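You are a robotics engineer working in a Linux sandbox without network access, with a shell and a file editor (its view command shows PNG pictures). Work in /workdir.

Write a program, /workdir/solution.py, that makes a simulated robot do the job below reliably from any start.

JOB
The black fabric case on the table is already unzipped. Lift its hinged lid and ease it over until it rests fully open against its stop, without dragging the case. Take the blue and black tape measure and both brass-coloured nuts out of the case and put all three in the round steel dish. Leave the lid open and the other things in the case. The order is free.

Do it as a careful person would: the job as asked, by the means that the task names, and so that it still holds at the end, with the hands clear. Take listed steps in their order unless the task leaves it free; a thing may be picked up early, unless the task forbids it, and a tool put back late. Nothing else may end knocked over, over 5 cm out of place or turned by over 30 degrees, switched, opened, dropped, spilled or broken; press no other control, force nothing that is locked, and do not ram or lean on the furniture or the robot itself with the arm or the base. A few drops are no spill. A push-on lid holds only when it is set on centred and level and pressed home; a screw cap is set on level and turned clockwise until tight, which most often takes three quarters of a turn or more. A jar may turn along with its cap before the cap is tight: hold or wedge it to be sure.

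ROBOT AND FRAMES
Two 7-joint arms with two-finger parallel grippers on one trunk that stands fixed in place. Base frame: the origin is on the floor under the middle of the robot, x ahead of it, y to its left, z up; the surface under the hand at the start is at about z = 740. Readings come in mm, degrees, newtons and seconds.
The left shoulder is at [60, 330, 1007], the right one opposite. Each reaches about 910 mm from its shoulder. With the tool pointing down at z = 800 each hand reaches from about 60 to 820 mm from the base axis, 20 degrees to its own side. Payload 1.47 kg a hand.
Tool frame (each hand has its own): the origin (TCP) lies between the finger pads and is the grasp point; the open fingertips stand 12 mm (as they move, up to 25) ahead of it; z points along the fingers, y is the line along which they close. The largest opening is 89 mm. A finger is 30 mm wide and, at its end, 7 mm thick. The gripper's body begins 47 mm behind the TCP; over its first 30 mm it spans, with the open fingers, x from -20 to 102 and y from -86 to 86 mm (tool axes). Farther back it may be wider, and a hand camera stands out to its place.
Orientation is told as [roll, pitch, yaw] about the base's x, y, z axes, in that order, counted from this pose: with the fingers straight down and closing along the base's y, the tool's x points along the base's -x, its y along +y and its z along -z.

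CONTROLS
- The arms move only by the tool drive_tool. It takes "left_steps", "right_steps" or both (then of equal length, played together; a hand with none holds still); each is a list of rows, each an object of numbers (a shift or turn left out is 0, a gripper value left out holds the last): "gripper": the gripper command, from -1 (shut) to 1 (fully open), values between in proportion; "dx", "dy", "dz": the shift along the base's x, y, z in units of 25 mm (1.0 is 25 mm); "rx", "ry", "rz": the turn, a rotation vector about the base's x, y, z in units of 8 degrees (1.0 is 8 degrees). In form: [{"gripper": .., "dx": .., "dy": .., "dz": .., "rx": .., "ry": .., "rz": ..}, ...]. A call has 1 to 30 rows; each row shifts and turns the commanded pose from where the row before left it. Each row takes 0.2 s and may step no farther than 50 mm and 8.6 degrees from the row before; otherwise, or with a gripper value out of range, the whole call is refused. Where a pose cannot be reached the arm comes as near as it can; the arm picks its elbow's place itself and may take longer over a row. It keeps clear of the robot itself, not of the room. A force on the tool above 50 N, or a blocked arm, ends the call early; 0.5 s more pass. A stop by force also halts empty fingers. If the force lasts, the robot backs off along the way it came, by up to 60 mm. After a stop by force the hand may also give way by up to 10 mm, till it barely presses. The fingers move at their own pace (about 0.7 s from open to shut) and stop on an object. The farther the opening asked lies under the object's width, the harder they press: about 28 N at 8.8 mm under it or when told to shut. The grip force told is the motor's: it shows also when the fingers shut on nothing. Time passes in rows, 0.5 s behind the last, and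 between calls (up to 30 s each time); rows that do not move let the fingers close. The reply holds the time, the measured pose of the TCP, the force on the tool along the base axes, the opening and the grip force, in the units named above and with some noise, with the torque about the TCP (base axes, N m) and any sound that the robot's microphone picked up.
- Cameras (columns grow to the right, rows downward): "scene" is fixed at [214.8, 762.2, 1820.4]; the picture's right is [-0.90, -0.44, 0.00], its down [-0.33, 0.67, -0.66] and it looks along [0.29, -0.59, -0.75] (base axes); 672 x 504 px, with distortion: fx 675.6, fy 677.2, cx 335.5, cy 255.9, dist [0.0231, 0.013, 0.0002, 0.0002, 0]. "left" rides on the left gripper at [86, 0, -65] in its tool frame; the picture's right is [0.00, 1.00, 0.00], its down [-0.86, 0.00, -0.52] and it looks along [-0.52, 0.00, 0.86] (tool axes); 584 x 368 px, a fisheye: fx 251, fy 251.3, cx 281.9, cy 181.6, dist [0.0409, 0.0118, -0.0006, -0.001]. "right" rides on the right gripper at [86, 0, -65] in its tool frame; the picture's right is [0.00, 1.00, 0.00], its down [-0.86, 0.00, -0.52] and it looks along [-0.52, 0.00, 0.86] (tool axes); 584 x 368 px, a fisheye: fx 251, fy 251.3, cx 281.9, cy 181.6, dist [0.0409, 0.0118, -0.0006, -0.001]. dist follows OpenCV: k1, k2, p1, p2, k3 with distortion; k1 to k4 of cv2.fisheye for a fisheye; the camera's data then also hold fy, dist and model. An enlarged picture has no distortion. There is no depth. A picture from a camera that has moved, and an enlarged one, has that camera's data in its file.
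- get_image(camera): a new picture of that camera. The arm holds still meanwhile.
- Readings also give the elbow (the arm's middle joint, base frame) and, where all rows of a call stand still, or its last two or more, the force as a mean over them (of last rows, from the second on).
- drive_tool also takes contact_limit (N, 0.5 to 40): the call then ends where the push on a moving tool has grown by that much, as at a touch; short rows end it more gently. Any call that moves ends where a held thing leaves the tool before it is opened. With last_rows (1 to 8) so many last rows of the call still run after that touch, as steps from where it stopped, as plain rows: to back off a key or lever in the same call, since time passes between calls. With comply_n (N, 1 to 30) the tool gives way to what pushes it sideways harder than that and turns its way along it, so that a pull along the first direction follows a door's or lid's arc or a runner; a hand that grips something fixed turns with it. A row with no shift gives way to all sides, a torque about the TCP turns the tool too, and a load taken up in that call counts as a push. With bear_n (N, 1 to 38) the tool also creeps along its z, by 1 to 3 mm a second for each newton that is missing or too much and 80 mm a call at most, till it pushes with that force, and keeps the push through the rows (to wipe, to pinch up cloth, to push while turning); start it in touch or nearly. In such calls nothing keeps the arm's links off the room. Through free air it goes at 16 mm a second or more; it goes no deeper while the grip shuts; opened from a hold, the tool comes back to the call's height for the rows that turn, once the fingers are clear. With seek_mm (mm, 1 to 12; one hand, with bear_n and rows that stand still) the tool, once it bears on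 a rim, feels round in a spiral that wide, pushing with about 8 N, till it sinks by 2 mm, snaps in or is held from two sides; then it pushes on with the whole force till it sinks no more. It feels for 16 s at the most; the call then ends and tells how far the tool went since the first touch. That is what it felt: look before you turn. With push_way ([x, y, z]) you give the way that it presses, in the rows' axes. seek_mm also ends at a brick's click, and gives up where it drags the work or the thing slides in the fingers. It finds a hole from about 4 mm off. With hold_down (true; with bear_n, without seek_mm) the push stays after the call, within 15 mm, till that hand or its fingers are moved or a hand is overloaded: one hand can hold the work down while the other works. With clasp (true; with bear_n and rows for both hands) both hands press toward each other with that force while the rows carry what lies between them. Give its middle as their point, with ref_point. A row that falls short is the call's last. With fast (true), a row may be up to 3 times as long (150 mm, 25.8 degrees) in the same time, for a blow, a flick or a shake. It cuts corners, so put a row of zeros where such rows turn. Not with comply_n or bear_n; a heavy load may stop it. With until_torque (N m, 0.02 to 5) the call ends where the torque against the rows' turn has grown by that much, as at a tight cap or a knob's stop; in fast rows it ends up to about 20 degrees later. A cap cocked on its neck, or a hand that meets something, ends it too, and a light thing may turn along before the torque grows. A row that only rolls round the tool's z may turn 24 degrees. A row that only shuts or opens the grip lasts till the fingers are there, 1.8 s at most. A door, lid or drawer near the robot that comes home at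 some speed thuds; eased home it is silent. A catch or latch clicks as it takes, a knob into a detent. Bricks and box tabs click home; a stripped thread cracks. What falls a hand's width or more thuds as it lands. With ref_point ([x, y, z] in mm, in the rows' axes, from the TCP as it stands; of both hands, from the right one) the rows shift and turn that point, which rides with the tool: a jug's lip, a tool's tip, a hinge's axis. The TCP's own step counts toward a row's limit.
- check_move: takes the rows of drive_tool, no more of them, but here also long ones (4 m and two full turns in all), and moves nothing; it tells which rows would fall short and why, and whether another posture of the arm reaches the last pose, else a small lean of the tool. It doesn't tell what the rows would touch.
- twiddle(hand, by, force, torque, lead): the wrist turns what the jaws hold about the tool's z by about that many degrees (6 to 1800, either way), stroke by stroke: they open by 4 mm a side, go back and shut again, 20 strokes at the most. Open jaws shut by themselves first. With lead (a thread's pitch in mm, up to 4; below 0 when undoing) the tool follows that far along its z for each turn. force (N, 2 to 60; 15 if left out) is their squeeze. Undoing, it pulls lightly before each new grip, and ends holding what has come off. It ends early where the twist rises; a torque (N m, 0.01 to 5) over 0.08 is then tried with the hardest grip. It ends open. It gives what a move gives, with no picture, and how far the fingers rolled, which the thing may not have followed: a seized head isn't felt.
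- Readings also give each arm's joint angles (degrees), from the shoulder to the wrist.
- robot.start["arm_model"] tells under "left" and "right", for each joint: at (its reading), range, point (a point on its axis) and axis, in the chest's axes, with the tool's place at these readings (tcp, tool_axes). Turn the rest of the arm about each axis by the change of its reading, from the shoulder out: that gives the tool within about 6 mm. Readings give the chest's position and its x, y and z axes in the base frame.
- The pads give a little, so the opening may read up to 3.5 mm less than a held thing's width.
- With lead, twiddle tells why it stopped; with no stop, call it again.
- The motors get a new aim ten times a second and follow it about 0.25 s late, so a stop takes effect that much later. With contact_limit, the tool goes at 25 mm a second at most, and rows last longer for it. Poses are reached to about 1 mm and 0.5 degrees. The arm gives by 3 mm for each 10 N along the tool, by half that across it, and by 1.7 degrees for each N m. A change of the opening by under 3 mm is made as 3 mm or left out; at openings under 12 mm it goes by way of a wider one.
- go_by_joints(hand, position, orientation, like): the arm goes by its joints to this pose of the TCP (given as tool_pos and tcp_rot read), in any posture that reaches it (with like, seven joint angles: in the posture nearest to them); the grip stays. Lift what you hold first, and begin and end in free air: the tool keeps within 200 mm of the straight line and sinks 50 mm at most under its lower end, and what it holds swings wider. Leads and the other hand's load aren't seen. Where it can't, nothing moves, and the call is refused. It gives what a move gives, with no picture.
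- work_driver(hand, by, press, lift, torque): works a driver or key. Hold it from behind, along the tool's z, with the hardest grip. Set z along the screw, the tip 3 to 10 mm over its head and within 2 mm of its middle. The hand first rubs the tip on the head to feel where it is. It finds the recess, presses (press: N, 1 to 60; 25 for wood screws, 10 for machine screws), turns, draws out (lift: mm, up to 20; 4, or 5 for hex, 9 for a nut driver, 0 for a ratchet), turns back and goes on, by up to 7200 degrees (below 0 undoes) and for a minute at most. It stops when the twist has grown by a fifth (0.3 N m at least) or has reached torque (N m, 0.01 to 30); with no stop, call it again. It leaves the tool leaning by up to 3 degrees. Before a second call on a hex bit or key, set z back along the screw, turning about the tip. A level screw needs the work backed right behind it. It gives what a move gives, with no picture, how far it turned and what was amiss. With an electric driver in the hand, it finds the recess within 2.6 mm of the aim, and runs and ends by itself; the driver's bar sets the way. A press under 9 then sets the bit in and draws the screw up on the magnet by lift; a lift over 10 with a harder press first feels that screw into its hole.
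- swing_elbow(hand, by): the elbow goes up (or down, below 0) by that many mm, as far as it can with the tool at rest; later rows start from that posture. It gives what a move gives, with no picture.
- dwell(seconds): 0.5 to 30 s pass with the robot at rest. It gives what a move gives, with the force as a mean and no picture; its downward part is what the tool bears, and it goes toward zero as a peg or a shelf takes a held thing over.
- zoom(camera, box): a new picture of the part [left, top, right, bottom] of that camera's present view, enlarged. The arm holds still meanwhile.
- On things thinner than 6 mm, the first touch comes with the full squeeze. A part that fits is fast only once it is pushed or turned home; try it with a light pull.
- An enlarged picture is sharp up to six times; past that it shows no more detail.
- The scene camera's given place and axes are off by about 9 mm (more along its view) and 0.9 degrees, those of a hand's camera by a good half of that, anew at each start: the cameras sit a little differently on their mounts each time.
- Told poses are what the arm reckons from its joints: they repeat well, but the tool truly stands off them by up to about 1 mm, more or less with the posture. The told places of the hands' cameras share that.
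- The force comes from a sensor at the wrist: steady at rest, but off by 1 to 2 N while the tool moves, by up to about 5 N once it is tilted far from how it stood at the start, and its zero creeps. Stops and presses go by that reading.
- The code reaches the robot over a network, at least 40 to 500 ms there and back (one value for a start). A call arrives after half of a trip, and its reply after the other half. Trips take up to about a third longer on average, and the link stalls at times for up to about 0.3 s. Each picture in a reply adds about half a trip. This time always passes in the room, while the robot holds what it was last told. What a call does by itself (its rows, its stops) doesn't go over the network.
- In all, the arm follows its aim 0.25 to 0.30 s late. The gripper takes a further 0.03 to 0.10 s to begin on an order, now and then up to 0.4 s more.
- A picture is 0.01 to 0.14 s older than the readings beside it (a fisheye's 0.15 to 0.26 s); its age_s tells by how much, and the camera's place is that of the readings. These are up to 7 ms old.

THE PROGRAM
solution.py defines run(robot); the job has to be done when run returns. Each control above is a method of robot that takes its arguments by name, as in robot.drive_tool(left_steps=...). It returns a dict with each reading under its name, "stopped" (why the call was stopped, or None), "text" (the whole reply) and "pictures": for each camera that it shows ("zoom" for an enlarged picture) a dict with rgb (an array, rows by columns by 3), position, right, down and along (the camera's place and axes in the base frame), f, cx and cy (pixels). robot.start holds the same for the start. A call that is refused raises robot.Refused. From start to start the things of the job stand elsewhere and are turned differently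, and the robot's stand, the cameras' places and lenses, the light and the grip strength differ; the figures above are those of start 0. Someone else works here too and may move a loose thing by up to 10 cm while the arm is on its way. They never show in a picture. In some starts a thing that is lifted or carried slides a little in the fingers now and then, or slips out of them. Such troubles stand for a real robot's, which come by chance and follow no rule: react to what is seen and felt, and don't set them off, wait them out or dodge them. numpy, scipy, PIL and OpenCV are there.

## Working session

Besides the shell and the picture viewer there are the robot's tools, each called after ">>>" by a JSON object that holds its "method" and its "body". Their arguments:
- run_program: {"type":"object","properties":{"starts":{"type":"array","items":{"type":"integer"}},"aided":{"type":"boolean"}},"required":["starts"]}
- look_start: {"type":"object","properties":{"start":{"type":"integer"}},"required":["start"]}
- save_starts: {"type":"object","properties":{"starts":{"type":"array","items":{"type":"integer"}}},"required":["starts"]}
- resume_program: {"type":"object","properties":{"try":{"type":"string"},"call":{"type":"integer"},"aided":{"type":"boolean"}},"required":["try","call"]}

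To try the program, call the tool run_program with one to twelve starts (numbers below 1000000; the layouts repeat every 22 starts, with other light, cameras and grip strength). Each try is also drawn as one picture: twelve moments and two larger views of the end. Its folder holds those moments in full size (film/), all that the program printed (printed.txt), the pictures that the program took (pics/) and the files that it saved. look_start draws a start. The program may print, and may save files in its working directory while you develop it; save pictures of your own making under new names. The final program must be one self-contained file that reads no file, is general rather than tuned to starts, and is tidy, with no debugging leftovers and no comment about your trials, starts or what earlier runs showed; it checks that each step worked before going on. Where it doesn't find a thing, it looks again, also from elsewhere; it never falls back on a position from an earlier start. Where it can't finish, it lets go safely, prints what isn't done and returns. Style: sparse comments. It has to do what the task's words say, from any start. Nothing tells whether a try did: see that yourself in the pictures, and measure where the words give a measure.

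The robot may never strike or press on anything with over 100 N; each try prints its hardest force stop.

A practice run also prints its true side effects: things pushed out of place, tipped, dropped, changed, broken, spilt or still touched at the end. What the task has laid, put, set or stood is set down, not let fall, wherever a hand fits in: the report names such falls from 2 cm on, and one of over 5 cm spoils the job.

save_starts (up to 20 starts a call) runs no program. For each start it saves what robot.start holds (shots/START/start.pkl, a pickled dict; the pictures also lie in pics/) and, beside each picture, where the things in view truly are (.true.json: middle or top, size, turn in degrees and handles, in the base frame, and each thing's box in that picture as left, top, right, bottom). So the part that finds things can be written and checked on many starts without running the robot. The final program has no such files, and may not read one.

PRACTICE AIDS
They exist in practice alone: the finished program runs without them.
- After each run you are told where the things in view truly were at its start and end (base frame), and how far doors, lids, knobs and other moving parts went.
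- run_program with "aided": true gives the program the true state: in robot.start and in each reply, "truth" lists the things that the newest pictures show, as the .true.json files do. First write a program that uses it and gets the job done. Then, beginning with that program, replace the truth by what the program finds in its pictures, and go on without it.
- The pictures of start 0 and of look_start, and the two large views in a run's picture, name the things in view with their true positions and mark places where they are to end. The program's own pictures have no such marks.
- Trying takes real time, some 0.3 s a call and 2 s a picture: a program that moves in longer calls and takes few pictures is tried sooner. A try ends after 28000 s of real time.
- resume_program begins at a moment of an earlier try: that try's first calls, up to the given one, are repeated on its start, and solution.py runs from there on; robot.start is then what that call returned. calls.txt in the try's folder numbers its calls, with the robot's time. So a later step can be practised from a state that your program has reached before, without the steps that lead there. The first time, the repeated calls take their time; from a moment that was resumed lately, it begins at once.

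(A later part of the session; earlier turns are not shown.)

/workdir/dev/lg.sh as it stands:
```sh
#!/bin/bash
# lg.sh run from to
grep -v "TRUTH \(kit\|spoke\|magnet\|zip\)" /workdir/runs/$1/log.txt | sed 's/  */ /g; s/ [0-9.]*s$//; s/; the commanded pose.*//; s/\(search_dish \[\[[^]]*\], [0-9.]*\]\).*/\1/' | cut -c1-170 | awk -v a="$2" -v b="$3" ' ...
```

>>> {"method": "run_program", "body": {"starts": [23,33]}}

```text
start 23: the program ran to its end; ended at 214 s after 135 calls; force stops 0; side effects: none; picture: runs/012_start23/film.png
truly, at the start (base frame, mm): case lid middle [776.0, 98.0, 845.0], turned to 49.6 degrees (shut 0.0, open 170.0); tape measure middle [785.0, 139.0, 776.0], turned 10.0 degrees; parts dish middle [473.0, -108.0, 761.0], turned 40.0 degrees; axle nut middle [755.0, 176.0, 748.0], turned -90.0 degrees; axle nut middle [761.0, 100.0, 748.0], turned -70.0 degrees
truly, at the end (base frame, mm): case lid middle [806.0, -40.0, 774.0], turned to 170.0 degrees (shut 0.0, open 170.0); tape measure middle [455.0, -126.0, 787.0], turned -46.0 degrees; parts dish middle [473.0, -108.0, 761.0], turned 40.0 degrees; axle nut middle [504.0, -109.0, 759.0], turned 161.0 degrees; axle nut middle [483.0, -72.0, 759.0], turned -151.0 degrees; plus key middle [616.0, 346.0, 785.0], slid to -0.0 (shut 0.0, open 2.0); power key middle [603.0, 344.0, 771.0], slid to -0.0 (shut 0.0, open 2.0); minus key middle [590.0, 342.0, 757.0], slid to -0.0 (shut 0.0, open 2.0); display lead middle [623.0, 439.0, 752.0]; handlebar display middle [633.0, 319.0, 767.0], turned -90.0 degrees
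truly, parts that move: case lid turns from 0 (shut) to 170 (open) degrees: 49.6 at the start, 49.6 to 170 on the way, 170 at the end; plus key slides from 0 (shut) to 2 (open) mm: -0 at the start, -0 to -0 on the way, -0 at the end; power key slides from 0 (shut) to 2 (open) mm: -0 at the start, -0 to -0 on the way, -0 at the end; minus key slides from 0 (shut) to 2 (open) mm: -0 at the start, -0 to -0 on the way, -0 at the end; right clamp screw turns from 0 (shut) to 360 (open) degrees: -0 at the start, -0 to -0 on the way, -0 at the end; zip slider slides from 0 (shut) to 197 (open) mm: 197 at the start, 197 to 197 on the way, 197 at the end; left clamp screw turns from 0 (shut) to 360 (open) degrees: 0 at the start, 0 to 0 on the way, 0 at the end; right clamp band turns from 0 (shut) to 15 (open) degrees: 0 at the start, 0 to 0 on the way, 0 at the end
the nut is not where it was
Done: the lid is open and all three things are in the dish.

start 33: the program ran to its end; ended at 264 s after 126 calls; force stops 0; side effects: none; picture: runs/012_start33/film.png
truly, at the start (base frame, mm): case lid middle [726.0, 99.0, 845.0], turned to 49.6 degrees (shut 0.0, open 170.0); tape measure middle [735.0, 140.0, 776.0], turned 10.0 degrees; parts dish middle [348.0, 226.0, 761.0], turned 73.0 degrees; axle nut middle [705.0, 176.0, 748.0], turned -90.0 degrees; axle nut middle [711.0, 101.0, 748.0], turned -70.0 degrees; plus key middle [566.0, 346.0, 785.0], slid to -0.0 (shut 0.0, open 2.0); power key middle [553.0, 344.0, 771.0], slid to -0.0 (shut 0.0, open 2.0); minus key middle [540.0, 343.0, 757.0], slid to -0.0 (shut 0.0, open 2.0); handlebar display middle [583.0, 319.0, 767.0], turned -90.0 degrees; kit hex key middle [640.0, 121.0, 745.0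], turned -70.0 degrees; display lead middle [573.0, 439.0, 752.0]; cut-off brake middle [618.0, -308.0, 756.0], turned -90.0 degrees
truly, at the end (base frame, mm): case lid middle [756.0, -39.0, 774.0], turned to 170.0 degrees (shut 0.0, open 170.0); tape measure middle [338.0, 204.0, 787.0], turned -19.0 degrees; parts dish middle [348.0, 226.0, 761.0], turned 73.0 degrees; axle nut middle [330.0, 258.0, 759.0], turned -139.0 degrees; axle nut middle [372.0, 243.0, 759.0], turned -34.0 degrees; plus key middle [566.0, 346.0, 785.0], slid to -0.0 (shut 0.0, open 2.0); power key middle [553.0, 344.0, 771.0], slid to -0.0 (shut 0.0, open 2.0); minus key middle [540.0, 343.0, 757.0], slid to -0.0 (shut 0.0, open 2.0); display lead middle [573.0, 439.0, 752.0]; handlebar display middle [583.0, 319.0, 767.0], turned -90.0 degrees; throttle grip middle [654.0, 431.0, 760.0], turned to -0.0 degrees (shut 0.0, open 65.0)
truly, parts that move: case lid turns from 0 (shut) to 170 (open) degrees: 49.6 at the start, 49.6 to 170 on the way, 170 at the end; plus key slides from 0 (shut) to 2 (open) mm: -0 at the start, -0 to -0 on the way, -0 at the end; power key slides from 0 (shut) to 2 (open) mm: -0 at the start, -0 to -0 on the way, -0 at the end; minus key slides from 0 (shut) to 2 (open) mm: -0 at the start, -0 to -0 on the way, -0 at the end; right clamp screw turns from 0 (shut) to 360 (open) degrees: -0 at the start, -0 to -0 on the way, -0 at the end; zip slider slides from 0 (shut) to 197 (open) mm: 197 at the start, 197 to 197 on the way, 197 at the end; right clamp band turns from 0 (shut) to 15 (open) degrees: 0 at the start, 0 to 0 on the way, 0 at the end; throttle grip turns from 0 (shut) to 65 (open) degrees: -0 at the start, -0 to -0 on the way, -0 at the end
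Done: the lid is open and all three things are in the dish.
```

```bash
cd /workdir/dev; ./lg.sh 011_start18 8 60 | head -220
```

```text
 PIC 8 left pick_up-aim
 tape [tape[734.7, 138.9, 776.5] n-82 z[0.0, 1.0, 0.0], 0.75]
[pick_up] t96.2 left [734.7, 138.4, 839.0] [0.1, 3.9, -171.2] F[-0.2, 0.0, 0.4] w61.9 q[60.3, 63.6, 27.6]
 PIC 9 left pick_up-aim
 tape [tape[734.3, 137.3, 776.5] n-78 z[0.0, 1.0, 0.0], 0.87]
[pick_up-close_on] t101.5 left [732.9, 137.3, 788.9] [0.2, 4.1, -168.2] F[-0.1, 0.3, 0.0] w61.9 q[63.5, 57.3, 30.9]
 PIC 10 left pick_up-close_on
 tape [tape[732.9, 140.6, 776.5] n-84 z[0.0, 1.0, 0.0], 0.89]
[pick_up-close_on] t105.7 left [733.3, 137.1, 789.6] [-0.2, 4.0, -168.3] F[-0.1, 0.1, 0.1] w32.0 q[62.6, 58.2, 31.0]
[pick_up] t108.0 left [733.4, 137.6, 804.2] [-0.2, 4.0, -168.2] F[-0.1, -0.2, -2.5] w32.0 q[62.4, 59.6, 30.9]
 plan_set_down [[246.2, -85.7, 800.1], ..]
 plan_carry [[364.4, -31.5, 856.6], [246.2, -85.7, 848.1]]
SAY FAULT tape 0.27
[set_down] t109.9 left [733.0, 137.7, 856.7] [-0.2, 4.0, -168.3] F[-0.1, -0.5, -2.1] w32.0 q[59.5, 65.8, 30.5]
[set_down] t112.1 left [603.0, 77.8, 856.9] [29.8, 4.0, -168.1] F[-0.3, -1.7, 0.8] w88.9 q[114.1, 27.8, 5.2]
[set_down] t114.1 left [603.3, 77.7, 856.4] [29.7, 3.8, -168.2] F[-0.5, -1.7, 0.6] w0.0 q[113.9, 28.0, 5.3]
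SAY the tape slipped out of the fingers
[find_in_case-look_at] t119.1 left [602.5, 78.0, 880.7] [29.7, 3.8, -168.2] F[-0.4, -2.1, 0.7] w0.0 q[113.4, 31.1, 6.9]
[find_in_case-look_at] t120.9 left [661.7, 155.1, 918.5] [0.2, 20.0, 164.0] F[-0.2, -0.7, 0.1] w88.9 q[106.4, 33.9, 4.7]
 PIC 11 left find_in_case-look_at
 TRUTH tape measure [637.0, 57.0, 783.0] 27.0 74 [747.0, 818.0]
 track_case Fit([717.3, 137.4, 12.1, 169.3] s0.72)
 tape [tape[630.0, 56.4, 763.7] n152 z[0.06, 0.08, -0.99], 0.90]
 nuts_in [[nut[710.4, 98.7, 748.5], True], [nut[704.6, 173.2, 748.5], True]]
 plan_grasp Grasp([630.0, 56.4, 764.0] swing[0.0, -0.0, 0.0] head-66 o89.0 c4.3 False)
[pick_up] t125.8 left [629.8, 55.5, 838.5] [-0.3, -0.1, 113.6] F[0.1, 0.0, 0.5] w88.9 q[82.9, 59.0, -31.7]
 PIC 12 left pick_up-aim
 tape [tape[631.8, 80.2, 763.7] n162 z[0.06, 0.08, -0.99], 0.68]
[pick_up] t128.6 left [629.8, 55.8, 839.4] [-0.3, -0.1, 113.7] F[-0.2, -0.1, 0.2] w88.9 q[82.9, 59.1, -31.7]
SAY the tape is not where it was
[find_in_case-look_at] t129.8 left [628.9, 56.5, 879.3] [-0.3, -0.2, 113.6] F[0.1, 0.0, -0.4] w88.9 q[80.8, 63.9, -32.5]
[find_in_case-look_at] t132.2 left [661.2, 153.9, 919.5] [0.1, 20.3, 163.8] F[-0.7, -0.7, 0.8] w88.9 q[106.6, 33.6, 4.7]
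 PIC 13 left find_in_case-look_at
 track_case Fit([717.2, 137.3, 12.0, 169.1] s0.73)
 tape [tape[629.1, 54.9, 760.3] n-175 z[0.03, 0.01, -1.0], 0.87]
 nuts_in [[nut[710.4, 98.4, 748.5], True], [nut[704.4, 172.9, 748.5], True]]
 plan_grasp Grasp([629.1, 54.9, 764.0] swing[0.0, -0.0, 0.0] head-65 o89.0 c12.8 False)
[pick_up] t137.5 left [629.6, 54.1, 839.5] [0.0, -0.2, 115.0] F[0.2, -0.1, 0.6] w88.9 q[82.3, 59.5, -30.7]
 PIC 14 left pick_up-aim
 tape [tape[629.3, 81.9, 760.3] n-162 z[0.03, 0.01, -1.0], 0.65]
[pick_up] t140.2 left [629.4, 54.5, 838.6] [0.0, -0.2, 115.0] F[0.1, 0.0, 0.2] w88.9 q[82.4, 59.5, -30.7]
SAY the tape is not where it was
[find_in_case-look_at] t141.4 left [630.0, 54.7, 880.5] [0.0, -0.2, 115.0] F[-0.1, 0.0, -0.4] w88.9 q[79.7, 64.7, -31.4]
[find_in_case-look_at] t143.9 left [660.5, 154.0, 920.3] [0.3, 20.1, 164.0] F[-0.2, -0.6, 0.3] w88.9 q[106.6, 33.8, 4.4]
 PIC 15 left find_in_case-look_at
 track_case Fit([717.4, 137.4, 12.0, 169.1] s0.73)
 tape [tape[629.7, 54.9, 760.4] n176 z[0.03, 0.01, -1.0], 0.83]
 nuts_in [[nut[710.4, 98.7, 748.5], True], [nut[704.6, 173.3, 748.5], True]]
 plan_grasp Grasp([629.7, 54.9, 764.0] swing[0.0, -0.0, 0.0] head-65 o89.0 c20.5 False)
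[pick_up] t150.0 left [629.7, 54.1, 839.3] [-0.3, 0.1, 114.8] F[0.2, -0.2, 0.6] w88.9 q[82.9, 59.1, -30.2]
 PIC 16 left pick_up-aim
 tape [tape[629.1, 82.1, 760.4] n-171 z[0.03, 0.01, -1.0], 0.65]
[pick_up] t152.6 left [629.6, 54.4, 838.7] [-0.2, 0.1, 114.8] F[0.0, -0.1, 0.3] w88.9 q[82.9, 59.0, -30.2]
SAY the tape is not where it was
[find_in_case-look_at] t153.8 left [629.0, 54.7, 879.5] [-0.2, 0.1, 114.8] F[0.1, -0.1, -0.1] w88.9 q[80.6, 64.0, -31.0]
[find_in_case-look_at] t156.2 left [662.0, 153.5, 920.7] [0.1, 19.8, 163.9] F[-0.5, -0.7, -0.4] w88.9 q[105.8, 34.7, 5.1]
 PIC 17 left find_in_case-look_at
 track_case Fit([717.5, 137.4, 12.0, 169.2] s0.74)
 tape [tape[630.0, 54.2, 761.6] n-167 z[0.06, 0.01, -1.0], 0.87]
 nuts_in [[nut[710.5, 98.5, 748.5], True], [nut[704.6, 173.2, 748.5], True]]
 plan_grasp Grasp([629.5, 57.5, 776.9] swing[-9.0, -9.0, 0.0] head25 o89.0 c28.2 True)
[pick_up] t163.1 left [629.2, 58.1, 851.7] [12.1, 3.9, -154.8] F[-0.2, -0.7, -0.1] w88.9 q[99.2, 39.1, 48.1]
 PIC 18 left pick_up-aim
 tape [tape[626.4, 57.2, 761.6] n-169 z[0.06, 0.01, -1.0], 0.89]
[pick_up] t166.2 left [625.8, 60.0, 827.2] [12.1, 3.9, -154.8] F[-0.2, -0.7, 0.6] w88.9 q[101.2, 35.5, 47.9]
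 PIC 19 left pick_up-aim
 tape [tape[624.5, 56.7, 761.6] n-168 z[0.06, 0.01, -1.0], 0.81]
[pick_up-close_on] t171.3 left [624.8, 60.2, 777.3] [12.0, 3.9, -154.8] F[-0.4, -0.9, 0.6] w88.9 q[101.9, 29.5, 47.8]
 PIC 20 left pick_up-close_on
 tape [tape[618.3, 55.6, 761.6] n171 z[0.06, 0.01, -1.0], 0.65]
[pick_up-close_on] t174.7 left [625.3, 58.7, 780.8] [12.4, 3.9, -155.0] F[-0.2, -1.8, 4.2] w69.1 q[102.0, 29.6, 47.3]
[pick_up] t176.1 left [624.3, 60.4, 792.7] [11.9, 4.2, -154.9] F[-0.3, -1.0, -2.3] w69.1 q[102.1, 31.2, 47.9]
 plan_set_down [[231.1, -87.2, 790.7], ..]
 plan_carry [[352.8, -41.6, 847.2], [231.1, -87.2, 838.7]]
[set_down-carry] t177.9 left [624.4, 60.1, 846.8] [11.9, 4.1, -155.0] F[-0.4, -0.6, -2.8] w69.1 q[100.9, 37.8, 47.9]
[set_down-carry] t181.7 left [353.7, -41.3, 847.4] [12.5, 4.1, 102.7] F[0.2, -0.1, -2.6] w69.1 q[123.4, 47.4, -33.2]
[set_down-carry] t184.1 left [230.9, -87.3, 838.2] [12.5, 4.0, 102.4] F[-0.1, -0.4, -2.4] w69.1 q[132.2, 40.1, -21.5]
 PIC 21 left set_down
 TRUTH tape measure [233.0, -100.0, 838.0] -70.0 78 [803.0, 872.0]
 fit_dish Fit([269.1, -75.9] s0.96)
[set_down] t186.8 left [230.9, -86.2, 838.6] [12.0, 3.9, 102.9] F[0.1, -0.6, -2.2] w69.1 q[132.5, 39.9, -20.7]
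[set_down] t190.0 left [231.7, -86.2, 794.7] [12.4, 3.9, 102.6] F[1.3, 0.2, -0.2] w69.1 q[133.6, 32.9, -17.9]
[set_down] t192.1 left [232.1, -85.7, 791.4] [12.4, 3.7, 102.6] F[1.6, 0.8, -1.2] w69.1 q[133.6, 32.6, -17.5] stopped in row 6 (left hand): TOUCH
 lower 0.68
[set_down] t193.7 left [231.5, -86.2, 791.2] [12.5, 3.7, 102.6] F[1.4, -0.1, -0.2] w79.6 q[133.5, 32.6, -17.5]
[set_down] t195.7 left [230.7, -86.3, 876.4] [12.3, 3.8, 102.6] F[0.2, -0.5, 0.3] w79.2 q[130.1, 47.1, -23.7]
[take_stock] t196.7 left [230.7, -86.4, 879.2] [12.4, 3.7, 102.6] F[-0.1, -0.6, 0.2] w79.2 q[129.8, 47.7, -23.9]
[take_stock] t198.4 left [243.1, -24.1, 921.1] [0.1, 20.1, 117.1] F[0.2, -0.9, 0.7] w88.9 q[152.5, 33.9, -26.4]
 PIC 22 left take_stock
 TRUTH tape measure [252.0, -94.0, 770.0] -77.0 90 [754.0, 786.0]
 search_dish [[[268.7, -76.6], 0.88]
 fit_dish Fit([269.8, -77.6] s0.61)
 tape [tape[249.4, -92.2, 769.5] n13 z[0.0, 0.0, -1.0], 0.00]
[take_stock] t201.8 left [328.1, 19.4, 892.7] [21.2, 18.9, 124.1] F[0.0, -1.5, 1.1] w88.9 q[145.6, 43.1, -54.3]
 PIC 23 left take_stock
 search_dish [[[267.8, -77.6], 0.86]
 fit_dish Fit([269.0, -78.6] s0.55)
 tape [tape[249.1, -95.8, 769.5] n-165 z[0.0, 0.0, -1.0], 0.93]
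 stock None [tape[249.1, -95.8, 769.5] n-165 z[0.0, 0.0, -1.0]]
[find_in_case-look_at] t206.7 left [661.7, 153.6, 919.3] [0.0, 19.9, 163.6] F[0.0, -0.3, -0.1] w88.9 q[106.1, 34.1, 2.2]
 PIC 24 left find_in_case-look_at
 track_case Fit([717.2, 138.6, 11.7, 169.2] s0.78)
 nuts_in [[nut[710.1, 99.9, 748.5], True], [nut[705.0, 174.5, 748.5], True]]
 nuts_in [[nut[710.1, 99.9, 748.5], True], [nut[705.0, 174.5, 748.5], True]]
 plan_grasp Grasp([710.1, 99.9, 768.5] swing[0.0, -0.0, 0.0] head-19 o44 c3.2 False)
[pick_up] t210.7 left [710.4, 100.5, 843.0] [0.2, 0.0, 160.6] F[-0.1, -0.1, 0.2] w43.6 q[57.8, 69.1, 2.1]
 PIC 25 left pick_up-aim
 nuts_in [[nut[711.5, 99.8, 748.5], True], [nut[706.5, 172.7, 748.5], True]]
[pick_up] t214.0 left [711.4, 99.1, 793.1] [-0.2, -0.2, 160.6] F[0.0, -0.2, 0.5] w43.6 q[59.1, 64.1, 2.5]
 PIC 26 left pick_up-aim
 nuts_in [[nut[711.2, 100.0, 748.5], True], [nut[706.9, 172.9, 748.5], True]]
[pick_up-close_on] t217.5 left [711.7, 99.5, 771.6] [0.2, 0.2, 160.6] F[0.1, -0.1, 0.1] w43.6 q[60.3, 61.1, 2.3]
[pick_up-close_on] t220.3 left [711.6, 99.8, 766.8] [0.1, 0.1, 160.6] F[0.3, -0.3, 1.0] w43.6 q[60.4, 60.7, 2.3] stopped in row 10 (left hand): TOUCH
 lower -1.74
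[pick_up-close_on] t221.6 left [711.2, 99.7, 768.7] [0.2, 0.1, 160.6] F[-0.1, -0.1, 0.1] w43.6 q[60.5, 60.8, 2.3]
 PIC 27 left pick_up-close_on
 nuts_in [[nut[711.6, 100.0, 748.5], True], [nut[712.3, 169.7, 748.5], False]]
[pick_up-close_on] t224.8 left [711.3, 99.7, 768.8] [0.2, 0.2, 160.6] F[-0.1, 0.0, 0.1] w19.1 q[60.5, 60.8, 2.3]
[pick_up] t226.3 left [711.1, 99.9, 783.4] [0.2, 0.1, 160.6] F[-0.2, 0.1, -0.3] w19.1 q[60.4, 62.2, 2.3]
 plan_set_down [[302.9, -72.7, 779.3], ..]
 plan_carry [[422.6, -22.1, 835.8], [302.9, -72.7, 819.4]]
SAY FAULT nut 0.93
[set_down] t228.2 left [710.6, 99.8, 850.3] [0.2, 0.1, 160.6] F[0.0, -0.1, -0.3] w19.1 q[56.9, 70.0, 2.0]
[set_down] t232.8 left [331.0, -61.1, 851.3] [0.0, 0.2, 160.4] F[-0.1, 0.0, 0.3] w88.9 q[125.1, 44.7, 39.1]
[set_down] t234.8 left [331.3, -61.3, 851.3] [0.0, 0.2, 160.4] F[0.2, -0.1, 0.4] w0.0 q[125.1, 44.8, 39.0]
SAY the nut slipped out of the fingers
[take_stock] t239.7 left [330.8, -60.7, 879.5] [0.0, 0.2, 160.4] F[0.1, -0.5, 0.6] w0.0 q[123.5, 49.2, 38.0]
[take_stock] t241.9 left [242.7, -27.4, 919.8] [0.2, 20.0, 117.1] F[-0.3, -1.2, 0.3] w88.9 q[153.8, 28.5, -9.6]
 PIC 28 left take_stock
 TRUTH axle nut [365.0, -43.0, 745.0] -66.0 0 [740.0, 751.0]
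 search_dish [[[269.0, -76.6], 0.87]
 fit_dish Fit([270.1, -77.7] s0.63)
 tape [tape[249.4, -92.5, 769.5] n16 z[0.0, 0.0, -1.0], 0.00]
 nuts_in [[nut[364.4, -45.2, 745.5], True]]
[take_stock] t245.1 left [328.5, 17.6, 893.6] [20.7, 19.1, 124.1] F[-0.4, -1.8, 0.7] w88.9 q[146.5, 38.4, -48.6]
 PIC 29 left take_stock
 search_dish [[[268.1, -79.7], 0.86]
 fit_dish Fit([269.2, -78.4] s0.62)
 tape [tape[249.2, -95.7, 769.5] n-169 z[0.0, 0.0, -1.0], 0.93]
 nuts_in [[nut[365.7, -43.8, 745.5], True]]
[take_stock] t248.9 left [156.3, -70.8, 893.0] [-21.0, 18.9, 110.2] F[-0.4, -1.2, -0.1] w88.9 q[147.9, 32.7, 33.9]
 PIC 30 left take_stock
 search_dish [[[267.2, -80.4], 0.89]
 fit_dish Fit([268.1, -78.6] s0.99)
 nuts_in [[nut[698.9, 167.2, 748.5], False]]
[take_stock] t252.3 left [287.4, -115.5, 913.3] [0.2, 0.2, 117.1] F[-1.0, -0.3, 0.6] w88.9 q[115.4, 55.9, 6.3]
 PIC 31 left take_stock
 search_dish [[[268.1, -78.6], 0.88]
 fit_dish Fit([268.5, -78.6] s0.71)
 nuts_in [[nut[365.0, -46.6, 745.5], True]]
 stock None [tape[248.5, -95.9, 769.5] n-169 z[0.0, 0.0, -1.0]]
[find_in_case-look_at] t257.7 left [661.5, 155.1, 918.8] [0.0, 19.6, 163.7] F[-0.2, -0.5, 0.4] w88.9 q[105.9, 34.8, 6.2]
 PIC 32 left find_in_case-look_at
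 track_case Fit([717.4, 138.5, 11.6, 169.2] s0.79)
 nuts_in [[nut[705.0, 174.6, 748.5], True]]
 nuts_in [[nut[705.0, 174.6, 748.5], True]]
 plan_grasp Grasp([705.0, 174.6, 768.5] swing[0.0, -0.0, 0.0] head-29 o44 c4.7 True)
[pick_up] t262.4 left [704.8, 174.4, 843.9] [0.0, -0.1, 151.4] F[0.1, -0.1, 0.1] w43.9 q[70.6, 64.4, -8.9]
 PIC 33 left pick_up-aim
 nuts_in [[nut[705.7, 173.9, 748.5], True], [nut[366.8, -41.3, 745.5], True], [nut[294.9, -67.9, 759.0], False]]
[pick_up] t265.6 left [705.9, 174.2, 793.2] [0.0, 0.0, 151.4] F[-0.2, -0.2, -0.1] w43.9 q[72.2, 58.7, -8.4]
 PIC 34 left pick_up-aim
 nuts_in [[nut[705.7, 174.7, 748.5], True], [nut[365.4, -41.3, 745.5], True], [nut[290.2, -69.1, 759.0], False]]
[pick_up-close_on] t269.1 left [705.5, 174.9, 771.5] [0.0, -0.1, 151.4] F[0.0, 0.0, 0.3] w43.9 q[72.7, 56.4, -8.3]
[pick_up-close_on] t271.9 left [706.2, 174.7, 766.8] [0.0, 0.0, 151.4] F[0.2, -0.2, 0.7] w43.9 q[72.6, 56.0, -8.3] stopped in row 10 (left hand): TOUCH
 lower -1.74
[pick_up-close_on] t273.5 left [705.8, 174.6, 773.4] [0.0, 0.0, 151.4] F[0.1, -0.3, 0.2] w43.9 q[72.7, 56.6, -8.3]
 PIC 35 left pick_up-close_on
 nuts_in [[nut[705.6, 175.0, 748.5], True], [nut[361.9, -42.2, 745.5], True]]
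[pick_up-close_on] t276.9 left [705.8, 174.7, 773.2] [0.0, 0.0, 151.4] F[0.0, 0.0, 0.1] w19.1 q[72.7, 56.6, -8.3]
[pick_up] t278.3 left [705.8, 174.8, 788.3] [0.0, 0.0, 151.4] F[-0.1, -0.2, -0.1] w19.1 q[72.5, 58.1, -8.5]
 plan_set_down [[302.5, -72.5, 783.7], ..]
 plan_carry [[413.4, -4.6, 840.2], [302.5, -72.5, 823.8]]
SAY FAULT nut 0.34
[set_down] t280.0 left [705.2, 174.9, 839.5] [0.0, -0.1, 151.3] F[0.0, -0.1, -0.4] w19.1 q[70.6, 63.9, -9.1]
[set_down] t283.0 left [569.3, 90.7, 839.9] [0.1, 0.0, 151.4] F[0.0, -0.1, 0.1] w88.9 q[104.2, 50.5, 3.5]
[set_down] t285.0 left [569.5, 90.7, 839.9] [0.1, 0.0, 151.4] F[-0.1, 0.0, 0.2] w0.0 q[104.1, 50.5, 3.5]
SAY the nut slipped out of the fingers
[find_in_case-look_at] t290.0 left [568.8, 90.9, 879.7] [0.1, 0.0, 151.5] F[0.0, -0.1, 0.0] w0.0 q[102.1, 55.7, 2.5]
[find_in_case-look_at] t291.6 left [661.9, 155.0, 919.6] [0.1, 20.0, 163.9] F[0.1, -0.7, -0.4] w88.9 q[106.3, 34.1, 5.6]
 PIC 36 left find_in_case-look_at
 TRUTH axle nut [600.0, 109.0, 748.0] -68.0 0 [743.0, 754.0]
 track_case Fit([717.2, 138.5, 11.6, 169.1] s0.79)
 nuts_in [[nut[600.3, 108.6, 748.5], True]]
 nuts_in [[nut[600.3, 108.6, 748.5], True]]
 plan_grasp Grasp([600.3, 108.6, 768.5] swing[0.0, -0.0, 0.0] head-82 o44 c22.3 True)
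[pick_up] t304.9 left [600.8, 109.0, 844.3] [0.1, 0.1, 97.9] F[-0.1, -0.2, 0.2] w44.3 q[97.7, 54.2, -49.9]
 PIC 37 left pick_up-aim
 nuts_in [[nut[599.0, 106.6, 748.5], True], [nut[915.1, 197.3, 745.5], False], [nut[918.5, 214.7, 745.5], False], [nut[924.7, 253.0, 745.5], False], [nut[924.5, 272.9, 74
[pick_up] t308.3 left [598.3, 106.4, 793.6] [0.1, -0.3, 97.5] F[-0.2, -0.1, 0.3] w44.3 q[99.3, 48.5, -48.2]
 PIC 38 left pick_up-aim
 nuts_in [[nut[599.7, 106.9, 748.5], True]]
[pick_up-close_on] t311.7 left [599.8, 107.2, 771.6] [0.0, 0.1, 97.5] F[0.1, -0.2, 0.1] w44.3 q[99.6, 45.6, -47.8]
[pick_up-close_on] t313.2 left [600.5, 107.2, 771.7] [0.0, 0.1, 97.5] F[0.0, -0.2, 0.1] w44.3 q[99.5, 45.6, -47.8] stopped in row 4 (left hand): TOUCH
 lower 3.16
[pick_up-close_on] t314.4 left [599.9, 107.3, 773.6] [0.0, 0.1, 97.5] F[-0.2, -0.2, 0.1] w44.3 q[99.5, 45.8, -47.9]
 PIC 39 left pick_up-close_on
 nuts_in [[nut[599.8, 106.9, 748.5], True]]
[pick_up-close_on] t322.1 left [599.8, 107.3, 773.6] [0.0, 0.1, 97.6] F[-0.4, -0.5, -0.2] w24.1 q[99.6, 45.8, -47.8]
[pick_up] t323.6 left [599.3, 107.0, 787.9] [0.3, 0.0, 97.5] F[0.0, -0.1, -1.9] w24.5 q[99.3, 47.7, -48.4]
 plan_set_down [[302.1, -72.6, 784.1], ..]
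 plan_carry [[413.4, -5.4, 840.6], [302.1, -72.6, 824.2]]
[set_down-carry] t325.3 left [600.0, 107.1, 841.7] [0.2, 0.1, 97.5] F[-0.3, 0.0, -1.6] w25.2 q[97.7, 54.0, -50.1]
[set_down-carry] t328.7 left [412.6, -6.4, 839.7] [-0.1, 0.2, -168.0] F[0.8, -0.5, -1.8] w25.2 q[122.9, 44.0, 60.3]
[set_down-carry] t331.1 left [303.3, -71.3, 826.5] [-0.1, 0.4, -168.7] F[3.2, 4.2, 1.5] w29.2 q[127.5, 40.9, 76.2]
 PIC 40 left set_down
 TRUTH axle nut [304.0, -67.0, 801.0] 11.0 8 [793.0, 808.0]
 fit_dish Fit([268.2, -77.9] s0.38)
[set_down-take_stock] t333.8 left [301.4, -72.3, 877.6] [-0.3, 0.3, -168.9] F[1.4, 2.3, -2.3] w29.9 q[124.8, 49.0, 73.4]
[set_down-take_stock] t336.9 left [242.6, -26.7, 920.7] [0.5, 19.6, 118.1] F[0.3, -1.6, -1.7] w7.6 q[153.4, 29.3, -8.7]
 PIC 41 left set_down-take_stock
 TRUTH axle nut [459.0, -3.0, 764.0] 87.0 114 [750.0, 778.0]
 search_dish [[[272.5, -80.6], 0.37]
 fit_dish Fit([268.4, -78.8] s0.50)
 fit_dish Fit([249.6, -48.0] s0.25)
 fit_dish Fit([299.6, -41.5] s0.27)
 PIC 42 scene take_stock-scene
 search_dish [[[272.0, -80.0], 0.38]
 search_dish [[[270.0, -80.0], 0.41]
[take_stock-find_dish] t340.6 left [243.3, -26.8, 979.2] [-0.2, 19.8, 117.4] F[-0.1, -1.3, -1.9] w7.9 q[147.5, 40.8, -8.6]
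```

```bash
cd /workdir/dev; ./lg.sh 011_start20 10 40 | grep -v "^ PIC\|search_dish" | head -110
```

```text
 tape [tape[734.1, 90.3, 776.5] n-81 z[0.0, 1.0, 0.0], 0.94]
[pick_up-close_on] t102.8 left [733.3, 89.9, 788.7] [0.1, 7.8, -170.2] F[0.0, -0.1, 0.0] w31.9 q[62.6, 54.0, 32.5]
[pick_up] t104.1 left [733.6, 90.3, 803.0] [0.1, 7.8, -170.3] F[-0.1, -0.1, -3.3] w31.9 q[62.3, 55.6, 32.3]
 plan_set_down [[262.7, 60.7, 799.2], ..]
 plan_carry [[392.5, 68.9, 855.7], [262.7, 60.7, 847.2]]
SAY FAULT tape 0.28
[set_down] t105.9 left [733.5, 89.6, 856.7] [0.1, 7.8, -170.3] F[-0.3, -0.3, -2.6] w31.9 q[59.5, 61.7, 31.9]
[set_down] t108.3 left [602.3, 82.2, 856.7] [-3.5, 8.3, -170.9] F[-0.2, -0.4, -0.4] w88.8 q[100.2, 48.0, 41.7]
[set_down] t110.1 left [602.3, 82.2, 856.6] [-3.5, 8.3, -170.9] F[-0.1, -0.2, -0.2] w0.0 q[100.2, 48.0, 41.7]
SAY the tape slipped out of the fingers
[find_in_case-look_at] t114.7 left [601.6, 82.6, 879.9] [-3.4, 8.3, -170.9] F[0.0, -0.1, -0.1] w0.0 q[99.1, 51.0, 41.2]
[find_in_case-look_at] t116.4 left [662.0, 111.1, 919.8] [-0.2, 20.2, 160.2] F[0.2, -0.5, -0.4] w88.8 q[102.9, 34.8, 2.3]
 TRUTH tape measure [640.0, 107.0, 776.0] -16.0 1 [743.0, 810.0]
 track_case Fit([716.8, 91.1, 12.1, 170.9] s0.74)
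 tape [tape[640.2, 107.7, 776.5] n-105 z[0.0, 1.0, 0.0], 0.87]
 nuts_in [[nut[710.3, 52.2, 748.5], True], [nut[704.4, 126.4, 748.5], True]]
 plan_grasp Grasp([640.2, 107.7, 788.5] swing[0.0, -0.0, 0.0] head-15 o62 c0.2 False)
[pick_up] t119.4 left [640.1, 107.6, 863.9] [0.4, 0.0, 164.7] F[-0.1, -0.2, 0.2] w61.9 q[85.6, 59.4, 6.7]
 tape [tape[640.6, 107.6, 776.5] n-106 z[0.0, 1.0, 0.0], 0.80]
[pick_up] t121.8 left [640.5, 107.5, 838.4] [0.0, -0.1, 164.2] F[-0.1, -0.2, -0.2] w61.9 q[86.7, 56.6, 6.7]
 tape [tape[639.6, 106.7, 776.5] n-103 z[0.0, 1.0, 0.0], 0.94]
[pick_up-close_on] t126.3 left [639.9, 106.4, 787.9] [-0.2, 0.3, 166.3] F[0.0, 0.0, 0.0] w61.9 q[88.9, 50.0, 9.1]
 tape [tape[638.5, 108.3, 776.5] n-106 z[0.0, 1.0, 0.0], 0.93]
[pick_up-close_on] t129.1 left [639.8, 106.4, 788.2] [-0.2, 0.3, 166.2] F[-0.4, -0.5, -0.2] w31.9 q[88.9, 50.0, 9.1]
[pick_up] t130.3 left [639.4, 106.6, 802.4] [-0.2, 0.2, 166.2] F[0.0, -0.1, -2.9] w31.9 q[88.7, 51.7, 9.0]
 plan_set_down [[264.0, 59.1, 798.7], ..]
 plan_carry [[393.0, 75.4, 855.2], [264.0, 59.1, 846.7]]
[set_down-carry] t132.0 left [638.9, 106.5, 855.1] [-0.2, 0.2, 166.3] F[0.2, 0.0, -3.1] w31.9 q[86.6, 58.0, 8.9]
[set_down-carry] t134.9 left [393.8, 75.2, 854.9] [-0.4, 0.3, 131.1] F[0.0, -0.2, 0.0] w0.0 q[137.2, 42.4, -11.0] stopped in row 12 (left hand): the held thing left the t
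SAY the tape slipped out of the fingers
[take_stock] t139.3 left [394.2, 74.9, 880.5] [-0.3, 0.3, 131.2] F[0.3, 0.1, -0.2] w0.0 q[135.4, 46.9, -11.8]
[take_stock] t141.3 left [233.4, 129.5, 930.2] [-0.3, 10.0, 130.8] F[0.3, -0.6, 0.1] w88.8 q[165.5, 57.1, -11.7]
 TRUTH tape measure [429.0, 79.0, 773.0] -43.0 1 [740.0, 807.0]
 fit_dish Fit([282.0, 72.7] s0.81)
[take_stock] t143.7 left [316.6, 180.4, 893.4] [21.4, 18.9, 138.0] F[0.2, -0.4, 0.1] w88.8 q[165.2, 44.9, -45.5]
 fit_dish Fit([282.1, 73.1] s0.67)
[take_stock] t146.6 left [170.9, 54.5, 893.0] [-21.1, 18.7, 124.0] F[0.4, -0.3, 0.2] w88.8 q[165.5, 43.4, 17.7]
 fit_dish Fit([282.0, 72.4] s0.83)
[take_stock] t149.4 left [309.0, 42.3, 912.4] [-0.1, 0.3, 130.7] F[0.1, -0.2, -0.2] w88.8 q[140.4, 53.1, -7.5]
 fit_dish Fit([281.9, 72.4] s0.73)
 stock None []
[find_in_case-look_at] t153.4 left [661.8, 110.6, 919.1] [0.2, 19.9, 159.8] F[-0.2, -0.5, -0.1] w88.8 q[102.5, 35.5, 6.0]
 track_case Fit([716.5, 90.9, 12.2, 170.8] s0.75)
 nuts_in [[nut[710.2, 52.0, 748.5], True], [nut[704.0, 126.2, 748.5], True]]
 nuts_in [[nut[710.2, 52.0, 748.5], True], [nut[704.0, 126.2, 748.5], True]]
 plan_grasp Grasp([710.8, 51.8, 769.6] swing[-2.0, -4.0, 0.0] head-23 o44 c1.9 False)
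[pick_up] t156.3 left [710.7, 51.1, 844.4] [-0.3, 3.9, 156.9] F[-0.1, -0.2, 0.0] w44.1 q[56.8, 65.7, 5.4]
 nuts_in [[nut[712.3, 50.9, 748.5], True], [nut[707.0, 123.5, 748.5], False]]
[pick_up] t158.9 left [712.9, 50.8, 794.8] [0.2, 4.1, 156.9] F[0.1, -0.1, 0.1] w44.1 q[58.6, 60.1, 5.4]
 nuts_in [[nut[713.2, 50.1, 748.5], True], [nut[709.6, 125.4, 748.5], False]]
[pick_up-close_on] t161.8 left [714.1, 49.7, 772.4] [-0.2, 3.8, 156.9] F[0.1, -0.1, 0.2] w44.1 q[57.6, 58.8, 5.7]
[pick_up-close_on] t164.8 left [713.7, 49.8, 766.1] [-0.2, 3.8, 156.9] F[0.2, -0.2, 0.9] w44.1 q[57.6, 58.2, 5.7] stopped in row 12 (left hand): TOUCH
 lower -3.50
[pick_up-close_on] t165.8 left [713.4, 49.9, 768.6] [-0.2, 3.8, 156.9] F[0.1, -0.3, 0.1] w44.1 q[57.8, 58.3, 5.7]
 nuts_in [[nut[713.6, 49.5, 748.5], True], [nut[715.9, 117.1, 748.5], False]]
[pick_up-close_on] t168.5 left [713.4, 49.8, 768.4] [-0.2, 3.8, 156.9] F[0.1, -0.2, 0.1] w19.1 q[57.7, 58.3, 5.7]
[pick_up] t170.1 left [713.4, 49.6, 783.4] [-0.2, 3.8, 156.9] F[0.0, -0.1, -0.1] w0.0 q[57.7, 59.7, 5.6] stopped in row 3 (left hand): the held thing left the tool
SAY the nut slipped out of the fingers
[find_in_case-look_at] t174.9 left [713.2, 49.1, 879.4] [-0.2, 3.7, 156.9] F[-0.1, -0.6, -0.6] w0.0 q[51.0, 71.5, 4.6]
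[find_in_case-look_at] t176.2 left [661.1, 111.3, 920.9] [0.0, 20.6, 159.9] F[0.0, -0.8, -0.2] w88.8 q[103.4, 34.5, 6.0]
 TRUTH axle nut [712.0, 53.0, 748.0] -83.0 0 [743.0, 754.0]
 track_case Fit([716.6, 91.0, 12.3, 170.8] s0.75)
 nuts_in [[nut[711.9, 54.5, 748.5], True], [nut[704.2, 126.2, 748.5], True]]
 nuts_in [[nut[711.9, 54.5, 748.5], True], [nut[704.2, 126.2, 748.5], True]]
 plan_grasp Grasp([712.5, 54.3, 769.6] swing[-2.0, -4.0, 0.0] head-23 o44 c1.7 False)
[pick_up] t179.2 left [713.0, 54.3, 844.0] [0.1, 3.7, 157.1] F[0.2, -0.1, -0.2] w43.7 q[55.8, 66.3, 4.7]
 nuts_in [[nut[714.0, 53.2, 748.5], True], [nut[707.6, 123.4, 748.5], False]]
[pick_up] t181.9 left [714.7, 53.0, 795.1] [-0.2, 4.0, 157.1] F[0.0, 0.0, 0.2] w43.7 q[58.1, 60.3, 5.2]
 nuts_in [[nut[714.5, 52.3, 748.5], True], [nut[710.5, 126.7, 748.5], False]]
[pick_up-close_on] t184.8 left [715.6, 52.0, 772.5] [-0.2, 4.0, 157.1] F[0.1, -0.1, 0.0] w43.7 q[57.7, 58.4, 5.3]
[pick_up-close_on] t187.7 left [715.7, 51.8, 766.4] [-0.2, 4.0, 157.1] F[0.1, -0.2, 0.7] w43.7 q[57.6, 57.9, 5.3] stopped in row 11 (left hand): TOUCH
 lower -3.20
[pick_up-close_on] t188.7 left [715.4, 52.0, 768.5] [-0.2, 4.0, 157.1] F[0.1, -0.1, 0.1] w43.7 q[57.8, 58.0, 5.4]
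 nuts_in [[nut[715.4, 52.0, 748.5], True], [nut[717.0, 118.0, 748.5], False]]
[pick_up-close_on] t191.3 left [715.4, 52.0, 768.6] [-0.2, 4.0, 157.1] F[0.0, 0.0, 0.1] w19.1 q[57.8, 58.0, 5.4]
[pick_up] t192.6 left [715.0, 52.1, 783.3] [-0.2, 4.0, 157.1] F[0.1, 0.0, -0.3] w19.1 q[57.9, 59.3, 5.3]
 plan_set_down [[312.7, 62.0, 779.1], ..]
 plan_carry [[442.7, 58.8, 836.2], [312.7, 62.0, 819.8]]
SAY FAULT nut 0.35
[set_down] t195.1 left [715.0, 52.4, 835.3] [0.1, 3.9, 157.1] F[-0.1, -0.2, -0.1] w19.1 q[55.5, 65.3, 4.6]
[set_down] t198.4 left [576.9, 55.6, 836.6] [0.0, 4.2, 157.1] F[0.1, -0.3, -0.1] w88.8 q[103.3, 45.5, 11.8]
[set_down] t200.3 left [576.9, 55.6, 836.6] [0.0, 4.2, 157.1] F[-0.1, -0.4, -0.1] w0.0 q[103.3, 45.5, 11.8]
SAY the nut slipped out of the fingers
[find_in_case-look_at] t204.9 left [576.7, 55.4, 879.6] [0.0, 4.0, 157.1] F[-0.1, 0.0, -0.4] w0.0 q[100.9, 51.4, 10.8]
[find_in_case-look_at] t206.5 left [661.7, 111.9, 920.3] [-0.1, 19.8, 160.0] F[0.1, -0.4, -0.3] w88.8 q[102.3, 35.8, 5.4]
 TRUTH axle nut [598.0, 50.0, 755.0] -76.0 116 [742.0, 767.0]
 track_case Fit([716.6, 91.2, 12.3, 170.7] s0.74)
 nuts_in [[nut[704.3, 126.2, 748.5], True], [nut[595.2, 50.1, 748.5], True]]
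 nuts_in [[nut[704.3, 126.2, 748.5], True], [nut[595.2, 50.1, 748.5], True]]
 plan_grasp Grasp([704.3, 126.2, 768.5] swing[0.0, -0.0, 0.0] head-18 o44 c1.8 False)
[pick_up] t209.5 left [704.5, 126.0, 843.7] [0.0, 0.4, 162.2] F[0.0, 0.0, 0.0] w44.3 q[65.7, 65.5, 3.9]
 nuts_in [[nut[706.5, 126.1, 748.5], True], [nut[591.1, 48.8, 748.5], True]]
[pick_up] t212.2 left [706.9, 126.2, 794.2] [0.2, 0.1, 162.7] F[0.0, -0.1, 0.1] w44.3 q[66.3, 60.8, 4.3]
 nuts_in [[nut[706.9, 125.7, 748.5], True], [nut[603.1, 45.7, 748.5], False]]
[pick_up-close_on] t215.1 left [706.5, 125.5, 770.8] [-0.2, -0.1, 162.7] F[-0.2, -0.3, -0.1] w44.3 q[66.4, 58.9, 4.7]
[pick_up-close_on] t217.9 left [706.5, 124.8, 765.5] [-0.2, -0.1, 162.7] F[0.3, -0.4, 0.6] w44.3 q[66.3, 58.4, 4.8] stopped in row 11 (left hand): TOUCH
 lower -3.04
[pick_up-close_on] t218.9 left [706.4, 125.0, 767.6] [-0.2, -0.1, 162.7] F[0.0, -0.2, 0.1] w44.3 q[66.4, 58.6, 4.8]
 nuts_in [[nut[707.8, 125.1, 748.5], True]]
[pick_up-close_on] t221.8 left [706.4, 125.1, 767.4] [-0.2, -0.1, 162.5] F[-0.1, -0.2, 0.1] w19.1 q[66.4, 58.6, 4.5]
[pick_up] t223.0 left [706.4, 125.3, 782.6] [-0.2, -0.2, 162.5] F[-0.2, -0.2, -0.4] w19.1 q[66.1, 60.2, 4.4]
 plan_set_down [[303.6, 46.6, 777.9], ..]
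 plan_carry [[431.2, 71.5, 835.2], [303.6, 46.6, 818.8]]
SAY FAULT nut 0.52
[set_down] t224.9 left [706.8, 125.0, 834.9] [-0.2, -0.1, 162.5] F[0.2, -0.2, -0.1] w19.1 q[64.0, 66.0, 4.0]
[set_down] t227.5 left [495.6, 84.5, 834.9] [-0.2, 0.0, 162.5] F[0.2, 0.0, 0.0] w88.4 q[120.2, 44.2, 16.2]
[set_down] t229.4 left [495.3, 84.6, 835.2] [-0.1, 0.0, 162.5] F[-0.1, -0.1, 0.1] w0.0 q[120.2, 44.2, 16.1]
SAY the nut slipped out of the fingers
[find_in_case-look_at] t234.0 left [495.5, 84.2, 879.8] [-0.1, 0.0, 162.5] F[-0.2, -0.1, 0.0] w0.0 q[117.7, 50.8, 14.9]
[find_in_case-look_at] t235.8 left [662.1, 111.6, 920.0] [0.0, 19.6, 160.1] F[-0.1, -0.4, -0.1] w88.8 q[102.1, 36.0, 4.6]
```

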